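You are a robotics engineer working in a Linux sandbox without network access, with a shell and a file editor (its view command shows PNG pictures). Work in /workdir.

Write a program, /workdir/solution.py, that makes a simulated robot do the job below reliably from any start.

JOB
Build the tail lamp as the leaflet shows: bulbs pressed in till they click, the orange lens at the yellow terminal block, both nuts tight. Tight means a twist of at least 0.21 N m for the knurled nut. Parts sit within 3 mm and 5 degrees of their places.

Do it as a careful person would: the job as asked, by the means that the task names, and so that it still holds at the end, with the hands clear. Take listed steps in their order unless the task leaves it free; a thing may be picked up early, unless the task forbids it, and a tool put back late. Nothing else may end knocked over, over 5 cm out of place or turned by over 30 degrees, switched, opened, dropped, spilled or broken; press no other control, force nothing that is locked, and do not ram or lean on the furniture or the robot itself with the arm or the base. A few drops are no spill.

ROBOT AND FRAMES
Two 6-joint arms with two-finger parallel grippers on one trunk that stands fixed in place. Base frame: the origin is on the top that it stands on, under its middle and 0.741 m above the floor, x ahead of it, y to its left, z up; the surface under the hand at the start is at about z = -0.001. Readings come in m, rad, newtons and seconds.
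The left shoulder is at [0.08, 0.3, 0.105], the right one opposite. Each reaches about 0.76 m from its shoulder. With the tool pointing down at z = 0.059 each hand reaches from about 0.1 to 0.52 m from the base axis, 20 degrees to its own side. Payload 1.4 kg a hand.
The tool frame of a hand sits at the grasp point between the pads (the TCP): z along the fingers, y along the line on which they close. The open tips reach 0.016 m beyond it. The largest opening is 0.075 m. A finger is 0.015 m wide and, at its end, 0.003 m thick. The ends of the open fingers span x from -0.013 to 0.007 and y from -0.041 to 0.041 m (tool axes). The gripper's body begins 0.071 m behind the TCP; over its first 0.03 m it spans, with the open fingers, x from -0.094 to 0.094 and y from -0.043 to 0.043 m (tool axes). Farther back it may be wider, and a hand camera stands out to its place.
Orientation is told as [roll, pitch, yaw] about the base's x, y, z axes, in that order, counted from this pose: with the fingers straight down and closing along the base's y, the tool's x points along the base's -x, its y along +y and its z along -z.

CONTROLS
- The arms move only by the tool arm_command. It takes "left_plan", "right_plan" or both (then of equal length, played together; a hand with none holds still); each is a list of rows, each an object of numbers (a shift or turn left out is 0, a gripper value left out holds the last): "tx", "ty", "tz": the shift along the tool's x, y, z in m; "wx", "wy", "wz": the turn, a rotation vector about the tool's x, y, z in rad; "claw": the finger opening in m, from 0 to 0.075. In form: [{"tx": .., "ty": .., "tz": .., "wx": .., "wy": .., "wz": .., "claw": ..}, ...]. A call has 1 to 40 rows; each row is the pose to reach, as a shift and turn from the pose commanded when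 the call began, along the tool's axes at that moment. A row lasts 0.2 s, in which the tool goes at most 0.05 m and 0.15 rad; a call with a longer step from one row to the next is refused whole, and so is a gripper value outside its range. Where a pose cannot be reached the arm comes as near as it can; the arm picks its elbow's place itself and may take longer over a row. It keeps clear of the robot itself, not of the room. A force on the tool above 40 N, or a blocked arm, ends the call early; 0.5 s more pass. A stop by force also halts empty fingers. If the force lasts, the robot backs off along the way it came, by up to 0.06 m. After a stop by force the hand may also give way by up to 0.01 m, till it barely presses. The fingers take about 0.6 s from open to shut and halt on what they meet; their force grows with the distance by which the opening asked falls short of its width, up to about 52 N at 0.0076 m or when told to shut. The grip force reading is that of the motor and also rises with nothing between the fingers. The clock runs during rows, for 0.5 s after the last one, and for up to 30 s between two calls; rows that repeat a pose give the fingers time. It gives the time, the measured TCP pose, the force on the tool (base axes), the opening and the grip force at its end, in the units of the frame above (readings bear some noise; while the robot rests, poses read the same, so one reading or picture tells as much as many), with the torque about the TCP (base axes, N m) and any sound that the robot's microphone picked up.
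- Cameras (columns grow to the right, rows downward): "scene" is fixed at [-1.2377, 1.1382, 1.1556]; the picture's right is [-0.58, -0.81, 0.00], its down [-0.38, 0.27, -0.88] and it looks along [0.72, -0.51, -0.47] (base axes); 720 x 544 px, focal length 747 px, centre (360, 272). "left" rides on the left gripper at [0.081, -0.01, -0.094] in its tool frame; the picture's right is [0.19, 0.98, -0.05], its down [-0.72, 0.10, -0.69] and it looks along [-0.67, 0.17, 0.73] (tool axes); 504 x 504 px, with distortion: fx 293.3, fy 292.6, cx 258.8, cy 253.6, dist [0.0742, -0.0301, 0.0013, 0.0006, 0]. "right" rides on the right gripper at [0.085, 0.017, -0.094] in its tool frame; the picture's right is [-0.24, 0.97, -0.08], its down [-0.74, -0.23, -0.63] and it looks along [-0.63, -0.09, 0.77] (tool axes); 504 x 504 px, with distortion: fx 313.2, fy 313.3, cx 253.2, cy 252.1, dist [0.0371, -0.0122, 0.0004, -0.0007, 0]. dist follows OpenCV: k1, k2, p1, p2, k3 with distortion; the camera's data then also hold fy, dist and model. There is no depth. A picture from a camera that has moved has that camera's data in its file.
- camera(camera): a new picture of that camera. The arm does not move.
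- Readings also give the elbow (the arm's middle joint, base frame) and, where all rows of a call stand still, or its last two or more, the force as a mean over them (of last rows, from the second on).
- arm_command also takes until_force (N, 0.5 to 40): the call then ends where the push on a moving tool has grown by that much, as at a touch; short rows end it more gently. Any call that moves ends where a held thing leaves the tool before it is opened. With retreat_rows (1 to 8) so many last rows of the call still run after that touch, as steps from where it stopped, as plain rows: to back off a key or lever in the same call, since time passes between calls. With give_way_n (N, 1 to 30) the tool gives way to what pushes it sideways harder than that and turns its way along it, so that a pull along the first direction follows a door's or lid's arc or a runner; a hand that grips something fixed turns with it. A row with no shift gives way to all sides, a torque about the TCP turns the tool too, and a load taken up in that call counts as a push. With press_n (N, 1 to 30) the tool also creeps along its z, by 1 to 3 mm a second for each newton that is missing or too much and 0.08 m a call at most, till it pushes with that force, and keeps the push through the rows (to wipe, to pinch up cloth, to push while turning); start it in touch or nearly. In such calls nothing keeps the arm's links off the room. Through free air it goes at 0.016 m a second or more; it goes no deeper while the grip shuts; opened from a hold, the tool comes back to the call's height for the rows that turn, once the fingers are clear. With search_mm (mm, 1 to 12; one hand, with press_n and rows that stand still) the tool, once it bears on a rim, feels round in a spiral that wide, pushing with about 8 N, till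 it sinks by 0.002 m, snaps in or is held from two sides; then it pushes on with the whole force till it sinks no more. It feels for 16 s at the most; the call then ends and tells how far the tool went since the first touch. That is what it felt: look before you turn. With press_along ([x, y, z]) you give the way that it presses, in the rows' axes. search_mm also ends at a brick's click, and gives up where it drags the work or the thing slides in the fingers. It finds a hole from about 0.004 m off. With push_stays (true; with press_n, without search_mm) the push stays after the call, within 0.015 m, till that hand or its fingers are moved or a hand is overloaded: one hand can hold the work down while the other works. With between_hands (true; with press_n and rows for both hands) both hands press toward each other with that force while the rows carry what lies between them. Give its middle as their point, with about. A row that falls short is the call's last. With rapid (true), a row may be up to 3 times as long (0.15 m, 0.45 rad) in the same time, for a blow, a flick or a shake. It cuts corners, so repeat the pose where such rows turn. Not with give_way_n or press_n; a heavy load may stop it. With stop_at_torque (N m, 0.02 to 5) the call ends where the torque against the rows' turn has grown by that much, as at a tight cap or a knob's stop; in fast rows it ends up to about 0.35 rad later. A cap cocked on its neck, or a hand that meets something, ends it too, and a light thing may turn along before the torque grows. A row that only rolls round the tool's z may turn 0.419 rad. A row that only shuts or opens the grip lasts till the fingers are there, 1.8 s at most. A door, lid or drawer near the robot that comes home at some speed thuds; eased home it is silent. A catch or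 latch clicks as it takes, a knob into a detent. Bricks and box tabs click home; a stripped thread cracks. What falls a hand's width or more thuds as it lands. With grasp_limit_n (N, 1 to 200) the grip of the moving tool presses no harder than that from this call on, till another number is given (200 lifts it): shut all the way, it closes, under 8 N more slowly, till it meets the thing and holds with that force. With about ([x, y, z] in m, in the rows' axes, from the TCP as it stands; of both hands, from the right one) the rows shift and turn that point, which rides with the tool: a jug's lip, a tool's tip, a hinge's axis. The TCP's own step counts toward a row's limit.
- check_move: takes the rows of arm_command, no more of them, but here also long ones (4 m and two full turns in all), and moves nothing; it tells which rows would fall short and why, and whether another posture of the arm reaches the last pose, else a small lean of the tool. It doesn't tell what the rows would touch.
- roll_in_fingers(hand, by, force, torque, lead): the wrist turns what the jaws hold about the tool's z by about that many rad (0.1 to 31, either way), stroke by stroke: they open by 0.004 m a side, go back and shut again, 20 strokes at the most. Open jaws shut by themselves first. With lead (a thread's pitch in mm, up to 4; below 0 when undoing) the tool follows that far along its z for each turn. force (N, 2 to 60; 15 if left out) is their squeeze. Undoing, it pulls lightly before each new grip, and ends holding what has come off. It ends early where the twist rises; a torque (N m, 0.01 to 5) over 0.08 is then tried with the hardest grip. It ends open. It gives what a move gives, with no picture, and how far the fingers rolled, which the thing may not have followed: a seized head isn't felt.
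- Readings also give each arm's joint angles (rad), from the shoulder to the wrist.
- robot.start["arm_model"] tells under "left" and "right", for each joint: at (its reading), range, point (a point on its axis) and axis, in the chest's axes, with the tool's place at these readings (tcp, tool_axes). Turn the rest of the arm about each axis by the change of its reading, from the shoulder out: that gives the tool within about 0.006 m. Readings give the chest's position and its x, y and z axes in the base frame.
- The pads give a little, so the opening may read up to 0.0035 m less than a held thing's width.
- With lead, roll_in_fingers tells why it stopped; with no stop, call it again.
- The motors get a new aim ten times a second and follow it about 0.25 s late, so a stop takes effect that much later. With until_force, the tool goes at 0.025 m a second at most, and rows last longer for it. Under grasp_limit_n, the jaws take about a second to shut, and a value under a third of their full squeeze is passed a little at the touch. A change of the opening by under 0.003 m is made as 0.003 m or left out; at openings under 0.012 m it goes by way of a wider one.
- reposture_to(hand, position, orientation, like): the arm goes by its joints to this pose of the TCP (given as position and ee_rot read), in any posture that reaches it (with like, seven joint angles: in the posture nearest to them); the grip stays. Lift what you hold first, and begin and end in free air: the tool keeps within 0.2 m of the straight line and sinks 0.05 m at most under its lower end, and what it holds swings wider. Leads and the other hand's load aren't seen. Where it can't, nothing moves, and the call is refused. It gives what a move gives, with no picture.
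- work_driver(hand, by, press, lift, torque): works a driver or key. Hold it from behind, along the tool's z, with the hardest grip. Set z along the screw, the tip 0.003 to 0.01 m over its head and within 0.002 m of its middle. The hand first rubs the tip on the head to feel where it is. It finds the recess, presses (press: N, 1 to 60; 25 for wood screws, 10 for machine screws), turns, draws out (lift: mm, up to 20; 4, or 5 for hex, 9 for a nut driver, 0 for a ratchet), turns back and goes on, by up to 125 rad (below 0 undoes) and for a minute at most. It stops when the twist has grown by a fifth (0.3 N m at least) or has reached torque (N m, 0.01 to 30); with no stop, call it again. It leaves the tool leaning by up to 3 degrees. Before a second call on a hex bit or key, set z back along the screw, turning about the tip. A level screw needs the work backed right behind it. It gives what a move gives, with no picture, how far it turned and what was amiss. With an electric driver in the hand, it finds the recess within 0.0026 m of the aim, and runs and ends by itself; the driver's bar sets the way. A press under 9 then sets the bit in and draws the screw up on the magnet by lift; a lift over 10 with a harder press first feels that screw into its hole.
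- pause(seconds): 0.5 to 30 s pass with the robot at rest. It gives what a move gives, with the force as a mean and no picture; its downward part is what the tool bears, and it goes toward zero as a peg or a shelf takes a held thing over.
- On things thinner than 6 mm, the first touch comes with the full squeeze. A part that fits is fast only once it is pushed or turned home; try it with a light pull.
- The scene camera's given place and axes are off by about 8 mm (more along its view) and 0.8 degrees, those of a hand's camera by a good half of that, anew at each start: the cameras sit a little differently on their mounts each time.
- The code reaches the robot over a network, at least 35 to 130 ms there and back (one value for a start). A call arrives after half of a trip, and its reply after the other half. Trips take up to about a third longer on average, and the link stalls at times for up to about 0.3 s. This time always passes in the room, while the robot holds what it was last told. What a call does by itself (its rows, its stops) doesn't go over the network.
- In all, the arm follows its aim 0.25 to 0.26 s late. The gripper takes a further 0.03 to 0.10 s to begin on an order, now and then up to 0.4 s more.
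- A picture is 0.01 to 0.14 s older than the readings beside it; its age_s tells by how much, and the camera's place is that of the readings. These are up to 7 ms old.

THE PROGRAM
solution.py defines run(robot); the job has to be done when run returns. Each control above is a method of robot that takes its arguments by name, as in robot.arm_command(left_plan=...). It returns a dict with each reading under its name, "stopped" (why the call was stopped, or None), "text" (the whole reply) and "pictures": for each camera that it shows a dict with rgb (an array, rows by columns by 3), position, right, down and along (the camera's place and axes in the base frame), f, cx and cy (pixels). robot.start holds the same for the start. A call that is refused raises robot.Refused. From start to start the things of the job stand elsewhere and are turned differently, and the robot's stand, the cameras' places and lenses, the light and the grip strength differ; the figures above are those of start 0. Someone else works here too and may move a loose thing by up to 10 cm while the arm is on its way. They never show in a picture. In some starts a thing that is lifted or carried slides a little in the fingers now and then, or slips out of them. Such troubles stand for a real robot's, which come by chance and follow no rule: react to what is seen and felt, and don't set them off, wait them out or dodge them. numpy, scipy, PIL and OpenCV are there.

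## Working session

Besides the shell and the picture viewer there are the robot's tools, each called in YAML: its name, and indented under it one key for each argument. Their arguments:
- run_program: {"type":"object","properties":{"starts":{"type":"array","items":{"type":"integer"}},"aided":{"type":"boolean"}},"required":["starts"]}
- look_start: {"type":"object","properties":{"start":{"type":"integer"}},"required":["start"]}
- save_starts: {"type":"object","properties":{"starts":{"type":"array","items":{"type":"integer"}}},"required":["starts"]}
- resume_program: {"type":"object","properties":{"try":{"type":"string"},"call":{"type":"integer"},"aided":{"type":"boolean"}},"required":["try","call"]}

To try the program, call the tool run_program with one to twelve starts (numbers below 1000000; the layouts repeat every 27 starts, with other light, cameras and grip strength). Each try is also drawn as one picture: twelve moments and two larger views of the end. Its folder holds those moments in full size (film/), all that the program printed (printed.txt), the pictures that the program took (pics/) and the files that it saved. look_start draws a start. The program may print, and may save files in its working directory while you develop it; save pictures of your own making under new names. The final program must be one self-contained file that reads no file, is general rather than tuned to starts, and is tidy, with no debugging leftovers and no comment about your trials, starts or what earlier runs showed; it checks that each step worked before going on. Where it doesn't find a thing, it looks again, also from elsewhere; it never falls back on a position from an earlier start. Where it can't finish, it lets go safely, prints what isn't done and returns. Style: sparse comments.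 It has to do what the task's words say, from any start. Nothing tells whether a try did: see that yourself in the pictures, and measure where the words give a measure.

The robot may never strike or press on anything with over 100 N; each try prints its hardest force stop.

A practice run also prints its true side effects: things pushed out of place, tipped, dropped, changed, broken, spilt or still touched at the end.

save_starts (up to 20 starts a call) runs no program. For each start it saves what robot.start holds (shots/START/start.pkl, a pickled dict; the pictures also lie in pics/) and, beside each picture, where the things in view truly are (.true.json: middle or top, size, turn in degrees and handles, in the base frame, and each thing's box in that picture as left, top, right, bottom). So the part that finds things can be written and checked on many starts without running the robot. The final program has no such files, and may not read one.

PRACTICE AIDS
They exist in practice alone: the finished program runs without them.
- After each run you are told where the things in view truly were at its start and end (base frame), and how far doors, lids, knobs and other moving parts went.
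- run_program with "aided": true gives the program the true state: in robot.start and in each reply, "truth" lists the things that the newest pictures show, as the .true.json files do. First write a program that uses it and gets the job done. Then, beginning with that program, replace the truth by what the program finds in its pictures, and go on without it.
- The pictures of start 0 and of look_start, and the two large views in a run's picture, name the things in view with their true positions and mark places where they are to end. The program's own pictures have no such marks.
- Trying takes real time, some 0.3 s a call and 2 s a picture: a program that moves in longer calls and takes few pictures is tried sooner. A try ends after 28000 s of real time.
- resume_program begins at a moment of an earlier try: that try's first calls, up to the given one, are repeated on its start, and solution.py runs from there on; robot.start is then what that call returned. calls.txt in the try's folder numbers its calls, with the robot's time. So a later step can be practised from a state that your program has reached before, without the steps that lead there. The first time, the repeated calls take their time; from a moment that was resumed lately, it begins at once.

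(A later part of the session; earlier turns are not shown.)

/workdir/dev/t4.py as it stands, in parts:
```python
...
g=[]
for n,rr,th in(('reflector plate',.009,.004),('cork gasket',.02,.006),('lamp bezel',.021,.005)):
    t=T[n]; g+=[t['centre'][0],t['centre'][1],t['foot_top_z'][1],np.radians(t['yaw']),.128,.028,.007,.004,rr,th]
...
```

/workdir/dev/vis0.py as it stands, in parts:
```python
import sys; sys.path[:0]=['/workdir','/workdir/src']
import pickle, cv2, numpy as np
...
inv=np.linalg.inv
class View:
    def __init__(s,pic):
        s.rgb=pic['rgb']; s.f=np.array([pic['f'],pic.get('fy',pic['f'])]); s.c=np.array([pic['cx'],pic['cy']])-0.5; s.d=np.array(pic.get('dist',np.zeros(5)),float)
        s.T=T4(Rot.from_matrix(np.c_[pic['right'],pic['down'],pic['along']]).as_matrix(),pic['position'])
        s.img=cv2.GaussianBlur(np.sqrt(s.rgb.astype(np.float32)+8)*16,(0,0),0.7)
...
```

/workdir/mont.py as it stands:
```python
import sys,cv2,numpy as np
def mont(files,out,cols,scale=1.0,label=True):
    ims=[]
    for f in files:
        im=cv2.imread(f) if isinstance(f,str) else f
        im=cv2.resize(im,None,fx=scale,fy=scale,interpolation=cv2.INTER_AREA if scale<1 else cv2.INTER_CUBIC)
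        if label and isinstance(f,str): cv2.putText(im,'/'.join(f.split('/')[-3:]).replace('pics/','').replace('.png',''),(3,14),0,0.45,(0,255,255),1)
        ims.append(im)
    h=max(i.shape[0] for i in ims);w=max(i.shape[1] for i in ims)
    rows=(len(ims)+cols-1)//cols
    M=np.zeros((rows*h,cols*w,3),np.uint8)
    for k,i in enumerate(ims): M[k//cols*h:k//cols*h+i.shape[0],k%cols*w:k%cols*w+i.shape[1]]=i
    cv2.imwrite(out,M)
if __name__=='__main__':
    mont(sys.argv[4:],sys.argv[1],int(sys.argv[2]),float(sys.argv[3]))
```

View /workdir/v/a.png

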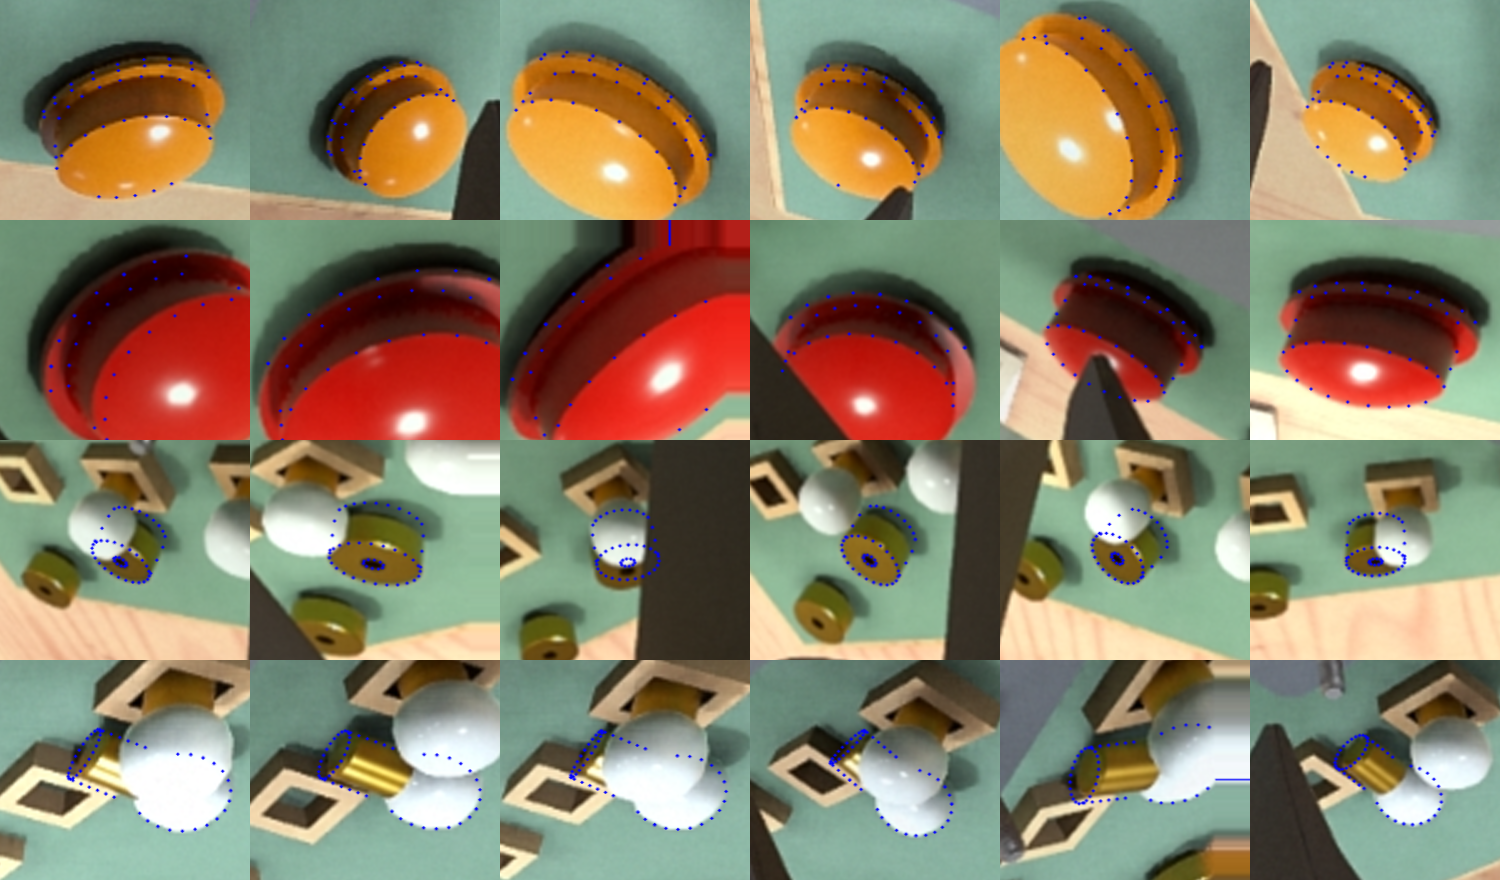

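```bash
cd /workdir
cat > src/a_geom.py <<'E'
"""Builds the tail lamp: reflector, bulbs, gasket, lenses, bezel, nuts.

The arms first calibrate themselves against the housing. From then on every part is located by
fitting its outline to the hand cameras' pictures: where it lies, in the hand, and in its seat.
"""
import itertools

import cv2
import numpy as np
from numpy.linalg import inv, norm
from scipy.optimize import least_squares
from scipy.spatial.transform import Rotation

cv2.setNumThreads(1)
RNG = np.random.default_rng(0)
MM = 0.001
X, Y, Z = np.eye(3)
FINGERS_DOWN = np.diag([-1.0, 1.0, -1.0])


class Setback(Exception):
    """A step went wrong in a way that another attempt may mend."""


# ---------------------------------------------------------------- geometry

def turn(v):
    return Rotation.from_rotvec(v).as_matrix()


def about(axis, angle):
    return turn(np.multiply.outer(angle, axis))


def turn_of(R):
    return Rotation.from_matrix(R[..., :3, :3]).as_rotvec()


def unit(v):
    return v / (norm(v, axis=-1, keepdims=True) + 1e-12)


def between(a, b):
    return np.arccos(np.clip((unit(a) * unit(b)).sum(-1), -1, 1))


def swing(a, b):
    """The shortest turn that takes direction a to direction b."""
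    return turn(unit(np.cross(a, b + 1e-7 * (X + Y))) * np.asarray(between(a, b))[..., None])


def pose(p=np.zeros(3), R=np.eye(3)):
    p = np.asarray(p, float)
    T = np.zeros(np.broadcast_shapes(p.shape[:-1], R.shape[:-2]) + (4, 4))
    T[..., :3, :3], T[..., :3, 3], T[..., 3, 3] = R, p, 1
    return T


def put(T, P):
    P = np.asarray(P, float)
    if P.ndim == 1:
        return T[..., :3, :3] @ P + T[..., :3, 3]
    return P @ np.swapaxes(T[..., :3, :3], -1, -2) + T[..., None, :3, 3]


def twist(x, pivot):
    """The motion that shifts the pivot by x[:3] and turns about it by x[3:]."""
    R = turn(x[..., 3:])
    return pose(pivot + x[..., :3] - R @ pivot, R)


def twist_of(T, pivot):
    return np.concatenate([put(T, pivot) - pivot, turn_of(T)], -1)


def shifted(T, d):
    return pose(d) @ T


def line(A, B, step=0.01):
    """Poses on the straight way from A to B, without A."""
    x = twist_of(B @ inv(A), A[:3, 3])
    n = int(max(norm(x[:3]), 0.2 * norm(x[3:])) / step) + 1
    return twist(np.outer(np.arange(1, n + 1) / n, x), A[:3, 3]) @ A


def grid(*axes):
    return np.stack(np.meshgrid(*axes, indexing='ij'), -1).reshape(-1, len(axes))


def to_segment(P, a, b):
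    u = np.clip(((P - a) * (b - a)).sum(-1) / ((b - a) ** 2).sum(-1), 0, 1)
    return norm(P - a - u[..., None] * (b - a), axis=-1)


E
cat > src/b_shapes.py <<'E'
# ---------------------------------------------------------------- shapes, in mm at nominal size

def circle(centre, r):
    a = np.linspace(0, 2 * np.pi, int(10 + 1.1 * r), endpoint=False)
    N = np.c_[np.cos(a), np.sin(a), 0 * a]
    return np.asarray(centre) + r * N, N


def along_rim(N):
    return N[:, [1, 0, 2]] * [-1, 1, 0]


def stroke(a, b, n):
    a, b = np.array(a, float), np.array(b, float)
    return a + np.outer((np.arange(n) + 0.5) / n, b - a), np.tile(unit(b - a), (n, 1))


def joined(pieces):
    return tuple(np.concatenate(column) for column in zip(*pieces))


def span(start, step, low, high):
    step = np.where(np.abs(step) < 1e-9, 1e-9, step)
    a, b = (low - start) / step, (high - start) / step
    return np.minimum(a, b), np.maximum(a, b)


def chord(start, step, r):
    a, b = (step ** 2).sum(-1) + 1e-12, step @ start
    root = np.sqrt(np.maximum(b * b - a * (start @ start - r * r), 0))
    return (-b - root) / a, (-b + root) / a


def overlap(*spans):
    """Where rays from the eye (0) to their points (1) are inside all of the spans."""
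    low, high = np.max([s[0] for s in spans], 0), np.min([s[1] for s in spans], 0)
    return np.maximum(low, 0), np.minimum(high, 1)


def outside(a, b):
    return np.hypot(np.maximum(a, 0), np.maximum(b, 0)) + np.minimum(np.maximum(a, b), 0)


class Drum:
    def __init__(self, r, z0, z1, x=0.0, rims=(0, 1), bore=0.0):
        self.r, self.z, self.c, self.rims, self.bore = r, (z0, z1), np.array([x, 0.0]), rims, bore

    def edges(self, eye):
        d = eye[:2] - self.c
        half = np.arccos(min(1, self.r / (norm(d) + 1e-9)))
        pieces = []
        for a in np.arctan2(d[1], d[0]) + np.array([-half, half]):
            x, y = self.c + self.r * np.array([np.cos(a), np.sin(a)])
            count = int((self.z[1] - self.z[0]) * norm(d) / norm(eye - [*self.c, self.z[0]]) / 2) if half else 0
            pieces.append(stroke((x, y, self.z[0]), (x, y, self.z[1]), count))
        for end in self.rims:
            for r in filter(None, (self.r, self.bore)):
                P, N = circle([*self.c, self.z[end]], r)
                pieces.append((P, along_rim(N)))
        return joined(pieces)

    def hides(self, eye, P):
        d = P - eye
        low, high = overlap(chord(eye[:2] - self.c, d[:, :2], self.r - 0.2),
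                            span(eye[2], d[:, 2], self.z[0] + 0.2, self.z[1] - 0.2))
        return low < high

    def distance(self, P):
        return outside(norm(P[..., :2] - self.c, axis=-1) - self.r,
                       np.maximum(self.z[0] - P[..., 2], P[..., 2] - self.z[1]))


class Ball:
    """A sphere, or the cap of one above a floor."""

    def __init__(self, r, z, floor=-np.inf):
        self.r, self.c, self.floor = r, z * Z, floor

    def edges(self, eye):
        e = eye - self.c
        k = min(self.r / norm(e), 0.99)
        R = swing(Z, e)
        P, N = circle(self.r * k * Z, 2 * self.r)
        P = (P - N * self.r * (2 - np.sqrt(1 - k * k))) @ R.T + self.c
        keep = P[:, 2] > self.floor
        return P[keep], (along_rim(N) @ R.T)[keep]

    def hides(self, eye, P):
        d = P - eye
        low, high = overlap(chord(eye - self.c, d, self.r - 0.2), span(eye[2], d[:, 2], self.floor + 0.2, 1e9))
        return low < high

    def distance(self, P):
        return np.maximum(norm(P - self.c, axis=-1) - self.r, self.floor - P[..., 2])


class Slab:
    """A flat block with rounded corners and round holes along its middle line."""

    def __init__(self, a, b, z0, z1, corner=0.5, at=(0, 0), holes=(), rims=(0, 1), step=7.0):
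        self.half, self.z, self.corner, self.c = np.array([a, b]), (z0, z1), corner, np.array(at, float)
        self.holes, self.rims = holes, rims
        pieces = []
        for sign in (1, -1):
            for p, q in (((a - corner, b, 0), (corner - a, b, 0)), ((a, corner - b, 0), (a, b - corner, 0))):
                length = norm(np.subtract(p, q))
                P, T = stroke(sign * np.array(p), sign * np.array(q), int(length / step + min(length / 8, 4)) + 1)
                pieces.append((P, -along_rim(T)))
        if corner > 4:
            N = circle(0 * Z, 2)[1] @ about(Z, np.pi / 12)
            pieces.append((np.sign(N) * [a - corner, b - corner, 0] + corner * N, N))
        for x, r in holes:
            P, N = circle(x * X, r)
            pieces.append((P, -N))
        P, self.N = joined(pieces)
        self.P = P + [*at, 0]

    def edges(self, eye):
        ray = eye - self.P - self.z[1] * Z
        wall_px = 290 * (self.z[1] - self.z[0]) * (ray * self.N).sum(1) / (ray ** 2).sum(1)
        pieces = [(self.P[:0], self.N[:0])]
        for end in self.rims:
            facing = (eye[2] > self.z[end]) == bool(end)
            keep = (wall_px > 1.8) | (facing & (wall_px < 0.9))
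            pieces.append((self.P[keep] + self.z[end] * Z, along_rim(self.N[keep])))
        return joined(pieces)

    def hides(self, eye, P):
        d = P - eye
        inner = self.half - 0.3 * self.corner - 0.2
        low, high = overlap(*(span(eye[i] - self.c[i], d[:, i], -inner[i], inner[i]) for i in (0, 1)),
                            span(eye[2], d[:, 2], self.z[0] + 0.1, self.z[1] - 0.1))
        hidden = low < high
        ends = eye[:2] - self.c + np.stack([low, high])[..., None] * d[:, :2]
        for x, r in self.holes:
            hidden &= (norm(ends - [x, 0], axis=-1) > r + 0.2).any(0)
        return hidden

    def distance(self, P):
        q = np.abs(P[..., :2] - self.c) - self.half + self.corner
        return outside(outside(q[..., 0], q[..., 1]) - self.corner,
                       np.maximum(self.z[0] - P[..., 2], P[..., 2] - self.z[1]))


SOCKETS, STUDS = (-56.0, 0.0, 56.0), (-112.0, 112.0)
DECK, STUD_TOP, BOARD = 25.0, 55.0, 8.0
GLASS, GLASS_R = 25.5, 11.0
BLOCK = np.array([-82.0, -38.0, 19.0])


def plate(thickness, window):
    holes = [(x, window) for x in SOCKETS] + [(x, 3.25) for x in STUDS]
    return [Slab(128, 28, 0, thickness, 8.5, holes=holes)]


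SHAPES = {
    'housing': [Slab(131, 30, 0, DECK, 8.4, holes=[(x, 7.45) for x in SOCKETS], rims=(1,))]
               + [Drum(2.85, DECK, STUD_TOP - 1.5, x, rims=()) for x in STUDS],
    'block': [Slab(16, 8, 3, BLOCK[2], at=BLOCK[:2], rims=()), Slab(14, 4, 9, 12, at=(BLOCK[0], -50), rims=())],
    'board': [Slab(204.3, 124.3, 0, 0.3, rims=(1,), step=9), Slab(210, 130, -BOARD, 0, rims=())]
             + [Slab(14, 14, 0, 9, at=(-110, y), rims=()) for y in (-55, 0, 55)],
    'leaflet': [Slab(210, 157, -3, 0, at=(0, 157), rims=(1,), step=9)],
    'reflector': plate(4, 9),
    'gasket': plate(6, 21),
    'bezel': plate(4.7, 21.2),
    'lens': [Drum(20.3, 0, 6, rims=(0,)), Drum(24.5, 6, 8.5), Drum(20.3, 8.5, 21.3), Ball(34.1, -6.1, 21.3)],
    'bulb': [Drum(7, 0, 17, rims=(0,)), Ball(GLASS_R, GLASS)],
    'nut': [Drum(12.9, 0.2, 15.8, bore=2.9)],
}
MIDDLE_AND_REACH = {'housing': (20, 140), 'block': (20, 115), 'board': (0, 250), 'leaflet': (0, 380),
                    'reflector': (2, 132), 'gasket': (3, 132), 'bezel': (2, 132),
                    'lens': (14, 27), 'bulb': (GLASS, 27), 'nut': (8, 16)}


class Thing:
    def __init__(self, kind, T, k, name=None):
        self.kind, self.T, self.k, self.name = kind, T, k, name or kind
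        self.shape = SHAPES[kind]

    def at(self, P):
        return put(self.T, np.asarray(P) * self.k)

    def local(self, P):
        return (P - self.T[:3, 3]) @ self.T[:3, :3] / self.k

    @property
    def pivot(self):
        return self.at(MIDDLE_AND_REACH[self.kind][0] * Z)

    @property
    def reach(self):
        return MIDDLE_AND_REACH[self.kind][1] * self.k

    @property
    def axis(self):
        return self.T[:3, 2]

    def hides(self, eye, P):
        eye, P = self.local(eye), self.local(P)
        return np.any([part.hides(eye, P) for part in self.shape], 0)

    def edges(self, eye):
        P, tangent = joined([part.edges(self.local(eye)) for part in self.shape])
        P = self.at(P)
        seen = ~self.hides(eye, P)
        return P[seen], tangent[seen] @ self.T[:3, :3].T

    def distance(self, P):
        P = self.local(P)
        return self.k * np.min([part.distance(P) for part in self.shape], 0)


# The hand, in mm in the tool's frame; a finger's y counts outward from its pad.
TIP = 0.016
FINGER_EDGES = joined([stroke((7, 0, 14), (7, 0, -40), 14), stroke((7, 3.2, 14), (7, 6, -6), 7),
                       stroke((7, 8, -12), (7, 21.3, -40), 7), stroke((7, 0.8, 16), (7, 2.2, 16), 3)])
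FINGER_SECTIONS = [(16.5, -5, 3), (-6, -23, 6.5), (-30, -50, 17), (-44, -76, 24), (-51, -93, 29), (-63, -93, 29)]
FINGER_BALLS = np.array(
    [(x, 1.5, 14.5, 1.6) for x in (5.5, 1.5, -3)] + [(x, 2, 9, 2.2) for x in (5, -1, -7)]
    + [(x, 2.5, 2, 2.7) for x in (4.5, -4, -12.5)] + [(x, 3, -7, 3.5) for x in (4, -8, -20)]
    + [(x, 5.5, -19, 6) for x in (2, -13, -28)] + [(x, 9, -35, 10) for x in (-2, -23, -44)]
    + [(x, y, -56, 8) for x in (0, -30, -60, -86) for y in (6, 21)])
BODY_BALLS = np.array([(x, y, -75, 13) for x in (-4, -40, -76) for y in (-31, 0, 31)]
                      + [(-44, 0, z, 33) for z in (-105, -135, -170)] + [(10, 0, -121, 12), (45, 0, -116, 14)])


def hand_balls(gap):
    fingers = [(FINGER_BALLS * MM + [0, gap / 2, 0, 0]) * [1, side, 1, 1] for side in (1, -1)]
    return np.vstack(fingers + [BODY_BALLS * MM])


def hand_hulls(gap):
    rings = [grid((7.3, x), (0, y), (z,)) * MM + gap / 2 * Y for z, x, y in FINGER_SECTIONS]
    hulls = [np.vstack(pair) * [1, side, 1] for pair in zip(rings, rings[1:]) for side in (1, -1)]
    return hulls + [grid((11, -90), (-48, 48), (-60, -87)) * MM]


def finger_edges(gap):
    P, tangent = FINGER_EDGES
    return joined([((P * MM + gap / 2 * Y) * [1, side, 1], tangent * [1, side, 1]) for side in (1, -1)])


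E
cat > src/c_arm.py <<'E'
# ---------------------------------------------------------------- one arm

class Arm:
    """Kinematics and motion. Joint angles are as the motors read them; poses are the calibrated ones."""
    JOINTS = [0, 1, 3, 4, 5, 6]
    SQUARE = np.array([0, 0, 1, 1, 1, 0]) * np.pi / 2
    FRICTION = np.array([6, 11, 10, 8, 8, 7]) * 1e-3  # how far a joint trails its aim
    SCATTER = 0.002

    def __init__(self, robot, side):
        self.robot, self.side = robot, side
        start = robot.start
        model = start['arm_model'][side]
        self.limits = np.array(model['range'])[self.JOINTS]
        self.measure_links(model, np.array(start['chest position']))
        self.read(start)
        self.aim = self.q.copy()
        self.mount = self.given_mount = inv(self.reading) @ View(start['pictures'][side]).T
        self.offset = np.zeros(6)
        self.bias = np.zeros(6)
        self.doubt = np.diag([0.025, 0.02, 0.02, 0.04, 0.05, 0.06]) ** 2
        self.held = self.grip = None

    def measure_links(self, model, chest):
        T, points, axes = np.eye(4), [], []
        for j, angle in zip(self.JOINTS, self.SQUARE):
            point, axis = model['point'][j] + chest, unit(np.array(model['axis'][j]))
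            points.append(put(T, point))
            axes.append(T[:3, :3] @ axis)
            T = T @ twist(np.r_[0, 0, 0, axis * (angle - model['at'][j])], point)
        self.points, self.axes = np.array(points), np.round(axes)
        self.home = pose(put(T, model['tcp'] + chest), FINGERS_DOWN)
        self.points[4] = self.points[5] = [points[5][0], points[5][1], points[4][2]]
        self.base = self.points[0] * [1, 1, 0]

    def links(self, q):
        T, frames = np.eye(4), []
        for j in range(6):
            R = about(self.axes[j], q[..., j] - self.SQUARE[j])
            T = T @ pose(self.points[j] - R @ self.points[j], R)
            frames.append(T)
        return frames

    def forward(self, q):
        return self.links(q)[5] @ self.home

    def jacobian(self, q, point):
        frames = self.links(q)
        axes = np.array([T[:3, :3] @ a for T, a in zip(frames, self.axes)])
        points = np.array([put(T, p) for T, p in zip(frames, self.points)])
        return np.vstack([np.cross(axes, point - points).T, axes.T])

    def inverse(self, T):
        M = T @ inv(self.home)
        shoulder, elbow, wrist, hub = (complex(p[0], -p[2]) for p in self.points[1:5] - self.base)
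        w = put(M, self.points[4]) - self.base
        heading = np.arctan2(w[..., 1], w[..., 0])
        R = about(Z, -heading) @ M[..., :3, :3]
        pitch = np.arctan2(R[..., 0, 2], R[..., 2, 2])
        goal = np.hypot(w[..., 0], w[..., 1]) - 1j * w[..., 2] - (hub - wrist) * np.exp(1j * pitch) - shoulder
        upper, fore = elbow - shoulder, wrist - elbow
        cosine = (abs(goal) ** 2 - abs(upper) ** 2 - abs(fore) ** 2) / (2 * abs(upper * fore))
        bend = np.arccos(np.clip(cosine, -1, 1)) - np.angle(fore / upper)
        lean = np.angle(goal / (upper + fore * np.exp(1j * bend)))
        angles = [heading, lean, bend, pitch - lean - bend, -np.arcsin(np.clip(R[..., 1, 2], -1, 1)),
                  np.arctan2(R[..., 1, 0], R[..., 1, 1])]
        return np.stack(angles, -1) * self.axes.sum(1) + self.SQUARE

    def tool_at(self, q):
        return self.forward(q + self.offset + self.bias)

    def joints_for(self, T):
        return self.inverse(T) - self.offset - self.bias

    @property
    def tool(self):
        return self.tool_at(self.q)

    def leeway(self, q):
        """The least room that a joint has to its end, or the elbow to being straight."""
        low = np.maximum(self.limits[:, 0], [-9, -9, 0.42, -9, -9, -9])
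        return np.minimum(q - low, self.limits[:, 1] - q).min(-1)

    def balls(self, q, gap):
        """Centres and radii of balls that stand for the hand and the arm; the camera's comes first."""
        frames = self.links(q + self.offset + self.bias)
        hand = np.vstack([[*put(self.mount, -0.013 * Z), 0.019], hand_balls(gap)])
        shoulder, elbow, wrist, hub = self.points[1:5]
        steps = np.linspace(0, 1, 6)[:, None]
        arm = [put(frames[1], shoulder + steps * (elbow - shoulder)),
               put(frames[2], wrist + steps * (elbow - wrist) * X), put(frames[3], [hub + 0.06 * X, wrist + 0.04 * X])]
        centres = np.concatenate([put(frames[5] @ self.home, hand[:, :3])] + arm, -2)
        return centres, np.r_[hand[:, 3], np.full(14, 0.042)]

    def read(self, reply):
        self.reply = reply
        value = lambda name: np.array(reply[f'{self.side}_{name}'], float)
        self.reading = pose(value('position'), Rotation.from_euler('xyz', value('ee_rot')).as_matrix() @ FINGERS_DOWN)
        self.q = self.inverse(self.reading)
        self.gap, self.force = float(value('finger_gap')), value('contact_force')

    def note(self, reply):
        self.read(reply)
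        if self.held:
            self.held.T = self.tool @ self.grip
        return reply

    def rows(self, aims):
        relative = inv(self.forward(self.aim)) @ self.forward(np.array(aims))
        keys = ('tx', 'ty', 'tz', 'wx', 'wy', 'wz')
        return [dict(zip(keys, row)) for row in np.c_[relative[:, :3, 3], turn_of(relative)].round(7).tolist()]

    def command(self, rows, **options):
        return self.note(self.robot.arm_command(**{self.side + '_plan': rows}, **options))

    def send(self, aims, claw=None, **options):
        """Runs the joint aims as rows, and tells whether all of them were carried out."""
        for first in range(0, len(aims), 40):
            part = aims[first:first + 40]
            rows = [row if claw is None else dict(row, claw=float(claw)) for row in self.rows(part)]
            reply = self.command(rows, **options)
            if reply['stopped'] or 'out of reach' in reply['text']:
                self.aim = self.q.copy()
                return False
            self.aim = np.array(part[-1])
        return True

    def paced(self, way, speed):
        """Joint waypoints spaced out into rows that start and end gently."""
        way = np.vstack([self.q, way])
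        dense = np.vstack([np.linspace(a, b, 8, endpoint=False) for a, b in zip(way, way[1:])] + [way[-1]])
        T = self.forward(dense)
        effort = np.maximum(norm(np.diff(T[:, :3, 3], axis=0), axis=1) / (0.2 * speed),
                            norm(turn_of(inv(T[:-1]) @ T[1:]), axis=1) / 0.1)
        effort = np.r_[0, np.cumsum(effort + 1e-9)]
        count = int(effort[-1]) + 3
        pace = np.minimum(np.minimum(np.arange(count), np.arange(count)[::-1]) + 1, 3)
        marks = np.cumsum(pace) / pace.sum() * effort[-1]
        return np.array([np.interp(marks, effort, dense[:, j]) for j in range(6)]).T

    def follow(self, way, speed=0.15, claw=None, free=True, **options):
        """Moves through joint waypoints, each joint's aim leading by what its friction takes."""
        path = self.paced(way, speed)
        lead, aims = np.zeros(6), []
        for before, q in zip(np.vstack([self.q, path]), path):
            lead = np.clip(lead + 2 * (q - before), -self.FRICTION, self.FRICTION)
            aims.append(q + lead)
        slack = int(np.abs(self.aim - self.q).max() / 0.03)
        aims = list(np.linspace(self.aim, self.q, slack + 1)[1:]) + aims
        done = self.send(aims, claw, **options)
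        if done and free:
            sliding = np.abs(lead) >= self.FRICTION
            excess = self.q - self.aim - np.clip(self.q - self.aim, -self.FRICTION, self.FRICTION)
            miss = np.where(sliding, self.q - path[-1], excess)
            self.aim += miss - 0.6 * np.clip(miss, -0.005, 0.005)
        return done

    def glide(self, T, speed=0.06, **options):
        way = self.joints_for(line(self.tool, T))
        if self.leeway(way[-1]) < 0:
            raise Setback('a pose is out of reach')
        return self.follow(way, speed, **options)

    def settle(self, T, points, across=0.4 * MM, height=0.8 * MM, angle=0.015, tries=12, free=True):
        """Nudges as few joints as will do, till points that ride with the tool are where T has them."""
        weights = 1 / np.r_[np.tile([across, across, height], len(points)), [angle] * 3]
        extra = np.zeros(6)
        for attempt in range(tries + 1):
            now = put(self.tool, points)
            miss = weights * np.r_[(put(T, points) - now).ravel(), turn_of(T @ inv(self.tool))]
            if norm(miss.reshape(-1, 3), axis=1).max() < 1 or attempt == tries:
                return attempt < tries
            jacobians = [self.jacobian(self.q + self.offset, p) for p in now]
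            J = weights[:, None] * np.vstack([j[:3] for j in jacobians] + [jacobians[0][3:]])
            options = []
            for use in itertools.islice(itertools.product((0, 1), repeat=6), 1, None):
                A = J * use
                step = np.linalg.solve(A.T @ A + 200 * np.eye(6), A.T @ miss)
                options.append((((A @ step - miss) ** 2).sum() + 0.4 * ((A * self.SCATTER) ** 2).sum(), step))
            step = min(options, key=lambda option: option[0])[1]
            way = np.sign(step)
            extra = np.where(extra * way > 0, extra, 0)
            before = self.q
            self.send([before + step + way * (self.FRICTION - 0.5 * self.SCATTER) + extra])
            moved = self.q - before
            stuck = (way != 0) & (moved * way < 0.0008)
            extra = np.clip(np.where(stuck, extra + 0.001 * way, 0), -0.005, 0.005)
            if free:
                self.aim += np.where(stuck, -0.0007 * way, 0.35 * (moved - step))

    def fingers(self, gap, force=200):
        self.command([dict(claw=float(np.clip(gap, 0, 0.075)))] * 2, grasp_limit_n=force)


E
cat > src/d_vision.py <<'E'
# ---------------------------------------------------------------- pictures

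class View:
    """One picture with its camera. T takes camera coordinates to the base frame."""
    BINS = 8

    def __init__(self, picture):
        self.rgb = np.ascontiguousarray(picture['rgb'])
        self.focal = np.array([picture['f'], picture.get('fy', picture['f'])])
        self.centre = np.array([picture['cx'], picture['cy']]) - 0.5
        self.distortion = [float(v) for v in picture.get('dist', np.zeros(5))]
        axes = np.column_stack([picture['right'], picture['down'], picture['along']])
        self.T = pose(picture['position'], Rotation.from_matrix(axes).as_matrix())
        self.image = cv2.GaussianBlur(self.rgb.astype(np.float32), (0, 0), 0.7)
        self.free = np.zeros(self.rgb.shape[:2], np.uint8)
        self.free[3:-3, 3:-3] = 1
        self.maps, self.distances = {}, None

    @property
    def eye(self):
        return self.T[:3, 3]

    pivot = eye

    def lens(self, C):
        depth = np.maximum(C[..., 2], 1e-3)
        x, y = C[..., 0] / depth, C[..., 1] / depth
        k1, k2, p1, p2, k3 = self.distortion
        r = np.minimum(x * x + y * y, 2.2)
        gain = 1 + r * (k1 + r * (k2 + r * k3)) + 2 * np.clip(p1 * y + p2 * x, -0.01, 0.01)
        return np.stack([x * gain + p2 * r, y * gain + p1 * r], -1) * self.focal + self.centre

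    def project(self, P):
        return self.lens((P - self.eye) @ self.T[:3, :3])

    def cells(self, uv):
        rows, columns = self.free.shape
        return np.clip(uv[..., 1] + 0.5, 0, rows - 1).astype(int), np.clip(uv[..., 0] + 0.5, 0, columns - 1).astype(int)

    def sees(self, P):
        return self.free[self.cells(self.project(P))] > 0

    def colours(self, uv):
        uv = uv.astype(np.float32)
        flat = uv.reshape(-1, uv.shape[-2], 2)
        return cv2.remap(self.image, flat, None, cv2.INTER_LINEAR, borderMode=cv2.BORDER_REPLICATE).reshape(
            uv.shape[:-1] + (3,))

    def blank(self, P, margin):
        """Leaves out what the convex hull of the points covers."""
        P = P[(P - self.eye) @ self.T[:3, 2] > 0.02]
        if len(P) > 2:
            hull = cv2.convexHull(np.clip(self.project(P), -3000, 3000).round().astype(np.int32))
            cv2.fillConvexPoly(self.free, hull, 0)
            cv2.polylines(self.free, [hull], True, 0, 2 * margin)

    def edge_distances(self):
        if self.distances is None:
            root = 16 * np.sqrt(cv2.GaussianBlur(self.image, (0, 0), 0.7) + 8)
            gx, gy = (cv2.Sobel(root, cv2.CV_32F, *order, scale=0.125) for order in ((1, 0), (0, 1)))
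            xx, yy, xy = (cv2.transform(a * b, np.ones((1, 3))) for a, b in ((gx, gx), (gy, gy), (gx, gy)))
            normal, strength = 0.5 * np.arctan2(2 * xy, xx - yy), np.sqrt(xx + yy)
            floor = max(2.0, 3.0 * float(np.percentile(strength[::4, ::4], 30)))
            parts = [(20 * strength * f(normal)).astype(np.int16) for f in (np.cos, np.sin)]
            found = cv2.Canny(*parts, 20 * floor, 34 * floor, L2gradient=True) > 0
            slot = np.floor(normal / np.pi * self.BINS).astype(int) % self.BINS
            self.distances = np.array([np.minimum(8 * cv2.distanceTransform(
                np.uint8(~(found & ((slot == b) | (slot == (b - 1) % self.BINS)))), cv2.DIST_L2, 3), 255)
                for b in range(self.BINS)], np.uint8)
        return self.distances

    def edge_map(self, blur):
        """For each edge direction: how near an edge is, less what chance would give round about."""
        if blur not in self.maps:
            table = (120 * np.exp(-0.5 * (np.arange(256) / 8 / blur) ** 2)).astype(np.uint8)
            size = int(16 + 10 * blur)
            near = [cv2.LUT(d, table) for d in self.edge_distances()]
            self.maps[blur] = np.array([m.view(np.int8) - cv2.blur(m, (size, size)).view(np.int8) for m in near])
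        return self.maps[blur]

    def normals(self, P, tangent):
        uv = self.project(P)
        t = unit(self.project(P + 2e-4 * tangent) - uv)
        return uv, np.stack([-t[..., 1], t[..., 0]], -1)

    def evidence(self, uv, normal, blur):
        slot = np.round(np.arctan2(normal[..., 1], normal[..., 0]) / np.pi * self.BINS).astype(int) % self.BINS
        cells = self.cells(uv)
        return self.edge_map(blur)[(slot, *cells)] * self.free[cells] / 120

    def match(self, P, tangent, reach):
        """The likeliest picture edge across each model point: its place, normal and weight."""
        uv, normal = self.normals(P, tangent)
        steps = np.arange(-reach - 1, reach + 1.01, 0.5)
        across = uv[:, None] + normal[:, None] * steps[:, None]
        sideways = normal[:, None, ::-1] * [1, -1]
        profile = sum(self.colours(across + k * sideways) for k in (-1, 0, 1)) / 3
        slope = norm(profile[:, 2:] - profile[:, :-2], axis=2)
        slope *= 8 / np.sqrt(profile.mean((1, 2)) + 8)[:, None]
        inner = slope[:, 1:-1]
        merit = np.sqrt(inner) * np.exp(-0.8 * (steps[2:-2] / reach) ** 2)
        merit *= (inner >= slope[:, :-2]) & (inner > slope[:, 2:]) & (inner > 2)
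        best, rows = merit.argmax(1), np.arange(len(P))
        a, b, c = (slope[rows, best + i] for i in range(3))
        found = merit[rows, best] > 0
        shift = np.where(found, steps[best + 2] + 0.25 * (a - c) / np.minimum(a - 2 * b + c, -1e-6), 0)
        return uv + normal * shift[:, None], normal, found * np.minimum(b / 6, 1)


def unhidden(view, P, things):
    keep = np.ones(len(P), bool)
    if len(P):
        middle = P.mean(0)
        spread = norm(P - middle, axis=1).max()
        for thing in things:
            if to_segment(thing.pivot, view.eye, middle) < thing.reach + spread:
                keep &= ~thing.hides(view.eye, P)
    return keep


def outline(thing, view, scene):
    P, tangent = thing.edges(view.eye)
    keep = view.sees(P)
    P, tangent = P[keep], tangent[keep]
    keep = unhidden(view, P, [other for other in scene if other is not thing])
    return P[keep], tangent[keep]


def support(thing, views, scene):
    """The share of the thing's visible outline that the pictures bear out, and its number of points."""
    good = count = 0
    for view in views:
        P, tangent = outline(thing, view, scene)
        if len(P):
            target, normal, weight = view.match(P, tangent, 2)
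            good += (np.minimum(1.5 * weight, 1) * (np.abs(((view.project(P) - target) * normal).sum(1)) < 0.9)).sum()
            count += len(P)
    return good / (count + 4), count


def spread(shift, rise, tilt, yaw):
    return np.diag([shift, shift, rise, tilt, tilt, yaw]) ** 2 + 1e-12 * np.eye(6)


def fit(things, views, scene, doubts, reaches=(5, 3, 2, 1.5), noise=0.7):
    """Moves the things and cameras named in doubts, within their covariances, so that outlines meet edges.

    Returns the covariance that is left for each.
    """
    slots = {body: slice(6 * i, 6 * i + 6) for i, body in enumerate(doubts)}
    priors = {body: (inv(body.T), body.pivot.copy(), inv(doubt)) for body, doubt in doubts.items()}
    for stage, reach in enumerate(reaches):
        if stage % 2 == 0:
            outlines = [(thing, view, *outline(thing, view, scene)) for thing in things for view in views]
            outlines = [(thing, view, thing.local(P), T @ thing.T[:3, :3]) for thing, view, P, T in outlines if len(P)]
        matches = [view.match(thing.at(P), T @ thing.T[:3, :3].T, reach) for thing, view, P, T in outlines]
        for _ in range(3):
            A, b = np.zeros((6 * len(slots),) * 2), np.zeros(6 * len(slots))
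            for body, (back, pivot, weight) in priors.items():
                A[slots[body], slots[body]] += weight
                b[slots[body]] -= weight @ twist_of(body.T @ back, pivot)
            for (thing, view, local, _), (target, normal, weight) in zip(outlines, matches):
                P = thing.at(local)
                values = ((view.project(P + 1e-5 * np.eye(4, 3)[:, None]) - target) * normal).sum(-1)
                miss, slope = values[3], (values[:3] - values[3]).T / 1e-5
                weight = weight / (1 + (miss / max(0.45, reach / 4)) ** 2) ** (1 + (reach <= 2)) / noise ** 2
                blocks = [(slots[body], sign * np.c_[slope, np.cross(P - body.pivot, slope)])
                          for body, sign in ((thing, 1), (view, -1)) if body in slots]
                for rows, J in blocks:
                    b[rows] -= J.T @ (weight * miss)
                    for columns, K in blocks:
                        A[rows, columns] += J.T @ (weight[:, None] * K)
            step = np.linalg.solve(A, b)
            for body, slot in slots.items():
                body.T = twist(step[slot], body.pivot) @ body.T
    covariance = inv(A)
    return {body: covariance[slot, slot] for body, slot in slots.items()}


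def rate(motions, outlines, blur):
    """How well the outlines would meet picture edges after each of the motions."""
    total = np.zeros(len(motions))
    for view, P, tangent in outlines:
        thin = len(P) // 90 + 1
        P, tangent = P[::thin], tangent[::thin]
        for first in range(0, len(motions), 2000):
            M = motions[first:first + 2000]
            uv, normal = view.normals(put(M, P), tangent @ np.swapaxes(M[:, :3, :3], 1, 2))
            total[first:first + 2000] += thin * view.evidence(uv, normal, blur).sum(1)
    return total


def peaks(places, scores, apart, count):
    order, chosen = np.argsort(-scores)[:4000], []
    while len(order) and len(chosen) < count:
        chosen.append(order[0])
        order = order[norm(places[order] - places[order[0]], axis=1) > apart]
    return chosen


def likely_motions(things, views, scene, doubt, pivot, draws=2500, count=5):
    """Random search for the common motions of the things that bring them onto picture edges."""
    outlines = []
    for view in views:
        P, tangent = joined([thing.edges(view.eye) for thing in things])
        uv = view.project(P)
        keep = (np.abs(uv - view.centre) < view.centre + 40).all(1)
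        keep &= unhidden(view, P, scene)
        if keep.any():
            outlines.append((view, P[keep], tangent[keep]))
    root = np.linalg.cholesky(doubt)
    x = RNG.normal(size=(draws, 6)) @ root.T
    marks = things[0].pivot + things[0].reach * np.vstack([np.eye(3), -np.eye(3)])
    places = views[0].project(put(twist(x, pivot), marks)).reshape(draws, -1)
    found = []
    for best in x[peaks(places, rate(twist(x, pivot), outlines, 4), 16, count)]:
        for size, blur in ((0.3, 4), (0.15, 4), (0.1, 1.5), (0.05, 1.5)):
            near = best + size * np.r_[np.zeros((1, 6)), RNG.normal(size=(120, 6))] @ root.T
            best = near[rate(twist(near, pivot), outlines, blur).argmax()]
        found.append(twist(best, pivot))
    return found


def best_fit(thing, starts, views, scene, doubt):
    """Fits the thing from each start, leaves it at the best result and returns its support."""
    results = []
    for thing.T in starts:
        fit([thing], views, scene, {thing: doubt})
        share, count = support(thing, views, scene)
        results.append(((share - 0.25) * count, share, thing.T))
    _, share, thing.T = max(results, key=lambda result: result[0])
    return share


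def track(thing, views, scene, doubt, **search):
    others = [other for other in scene if other is not thing]
    motions = likely_motions([thing], views, others, doubt, thing.pivot, **search)
    return best_fit(thing, [thing.T] + [M @ thing.T for M in motions], views, scene, doubt)


def sweep(thing, places, views, scene, blur, tile=0.06):
    """How well the thing, turned as it is, would meet picture edges with its origin at each of the places."""
    scores, counts, start = np.zeros(len(places)), np.zeros(len(places)), thing.T
    tiles = np.floor(places[:, :2] / tile) @ [1000, 1]
    for key in np.unique(tiles):
        members = np.flatnonzero(tiles == key)
        middle = places[members].mean(0)
        thing.T = pose(middle, start[:3, :3])
        for view in views:
            if not view.sees(places[members]).any() and thing.reach < tile:
                continue
            P, tangent = thing.edges(view.eye)
            thin = len(P) // (40 if thing.reach < 0.05 else 90) + 1
            P, normal = P[::thin], view.normals(P[::thin], tangent[::thin])[1]
            shown = members[unhidden(view, places[members] - middle + thing.pivot, scene)]
            uv = view.project(P + (places[shown] - middle)[:, None])
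            scores[shown] += view.evidence(uv, normal, blur).sum(1) / len(P)
            counts[shown] += view.free[view.cells(uv)].mean(1)
    thing.T = start
    return scores / (counts + 0.7)


E
cat > build.sh <<'E'
#!/bin/bash
cd /workdir; cat src/[a-g]_*.py > solution.py
for f in "$@"; do cat dev/$f.py >> solution.py; done
python3 -m py_compile solution.py
E
chmod +x build.sh; mv src/base0.py dev/base0.py; sed -i "s#'/workdir/src'#'/workdir/dev'#" dev/vis0.py
```

```text
(no output)
```

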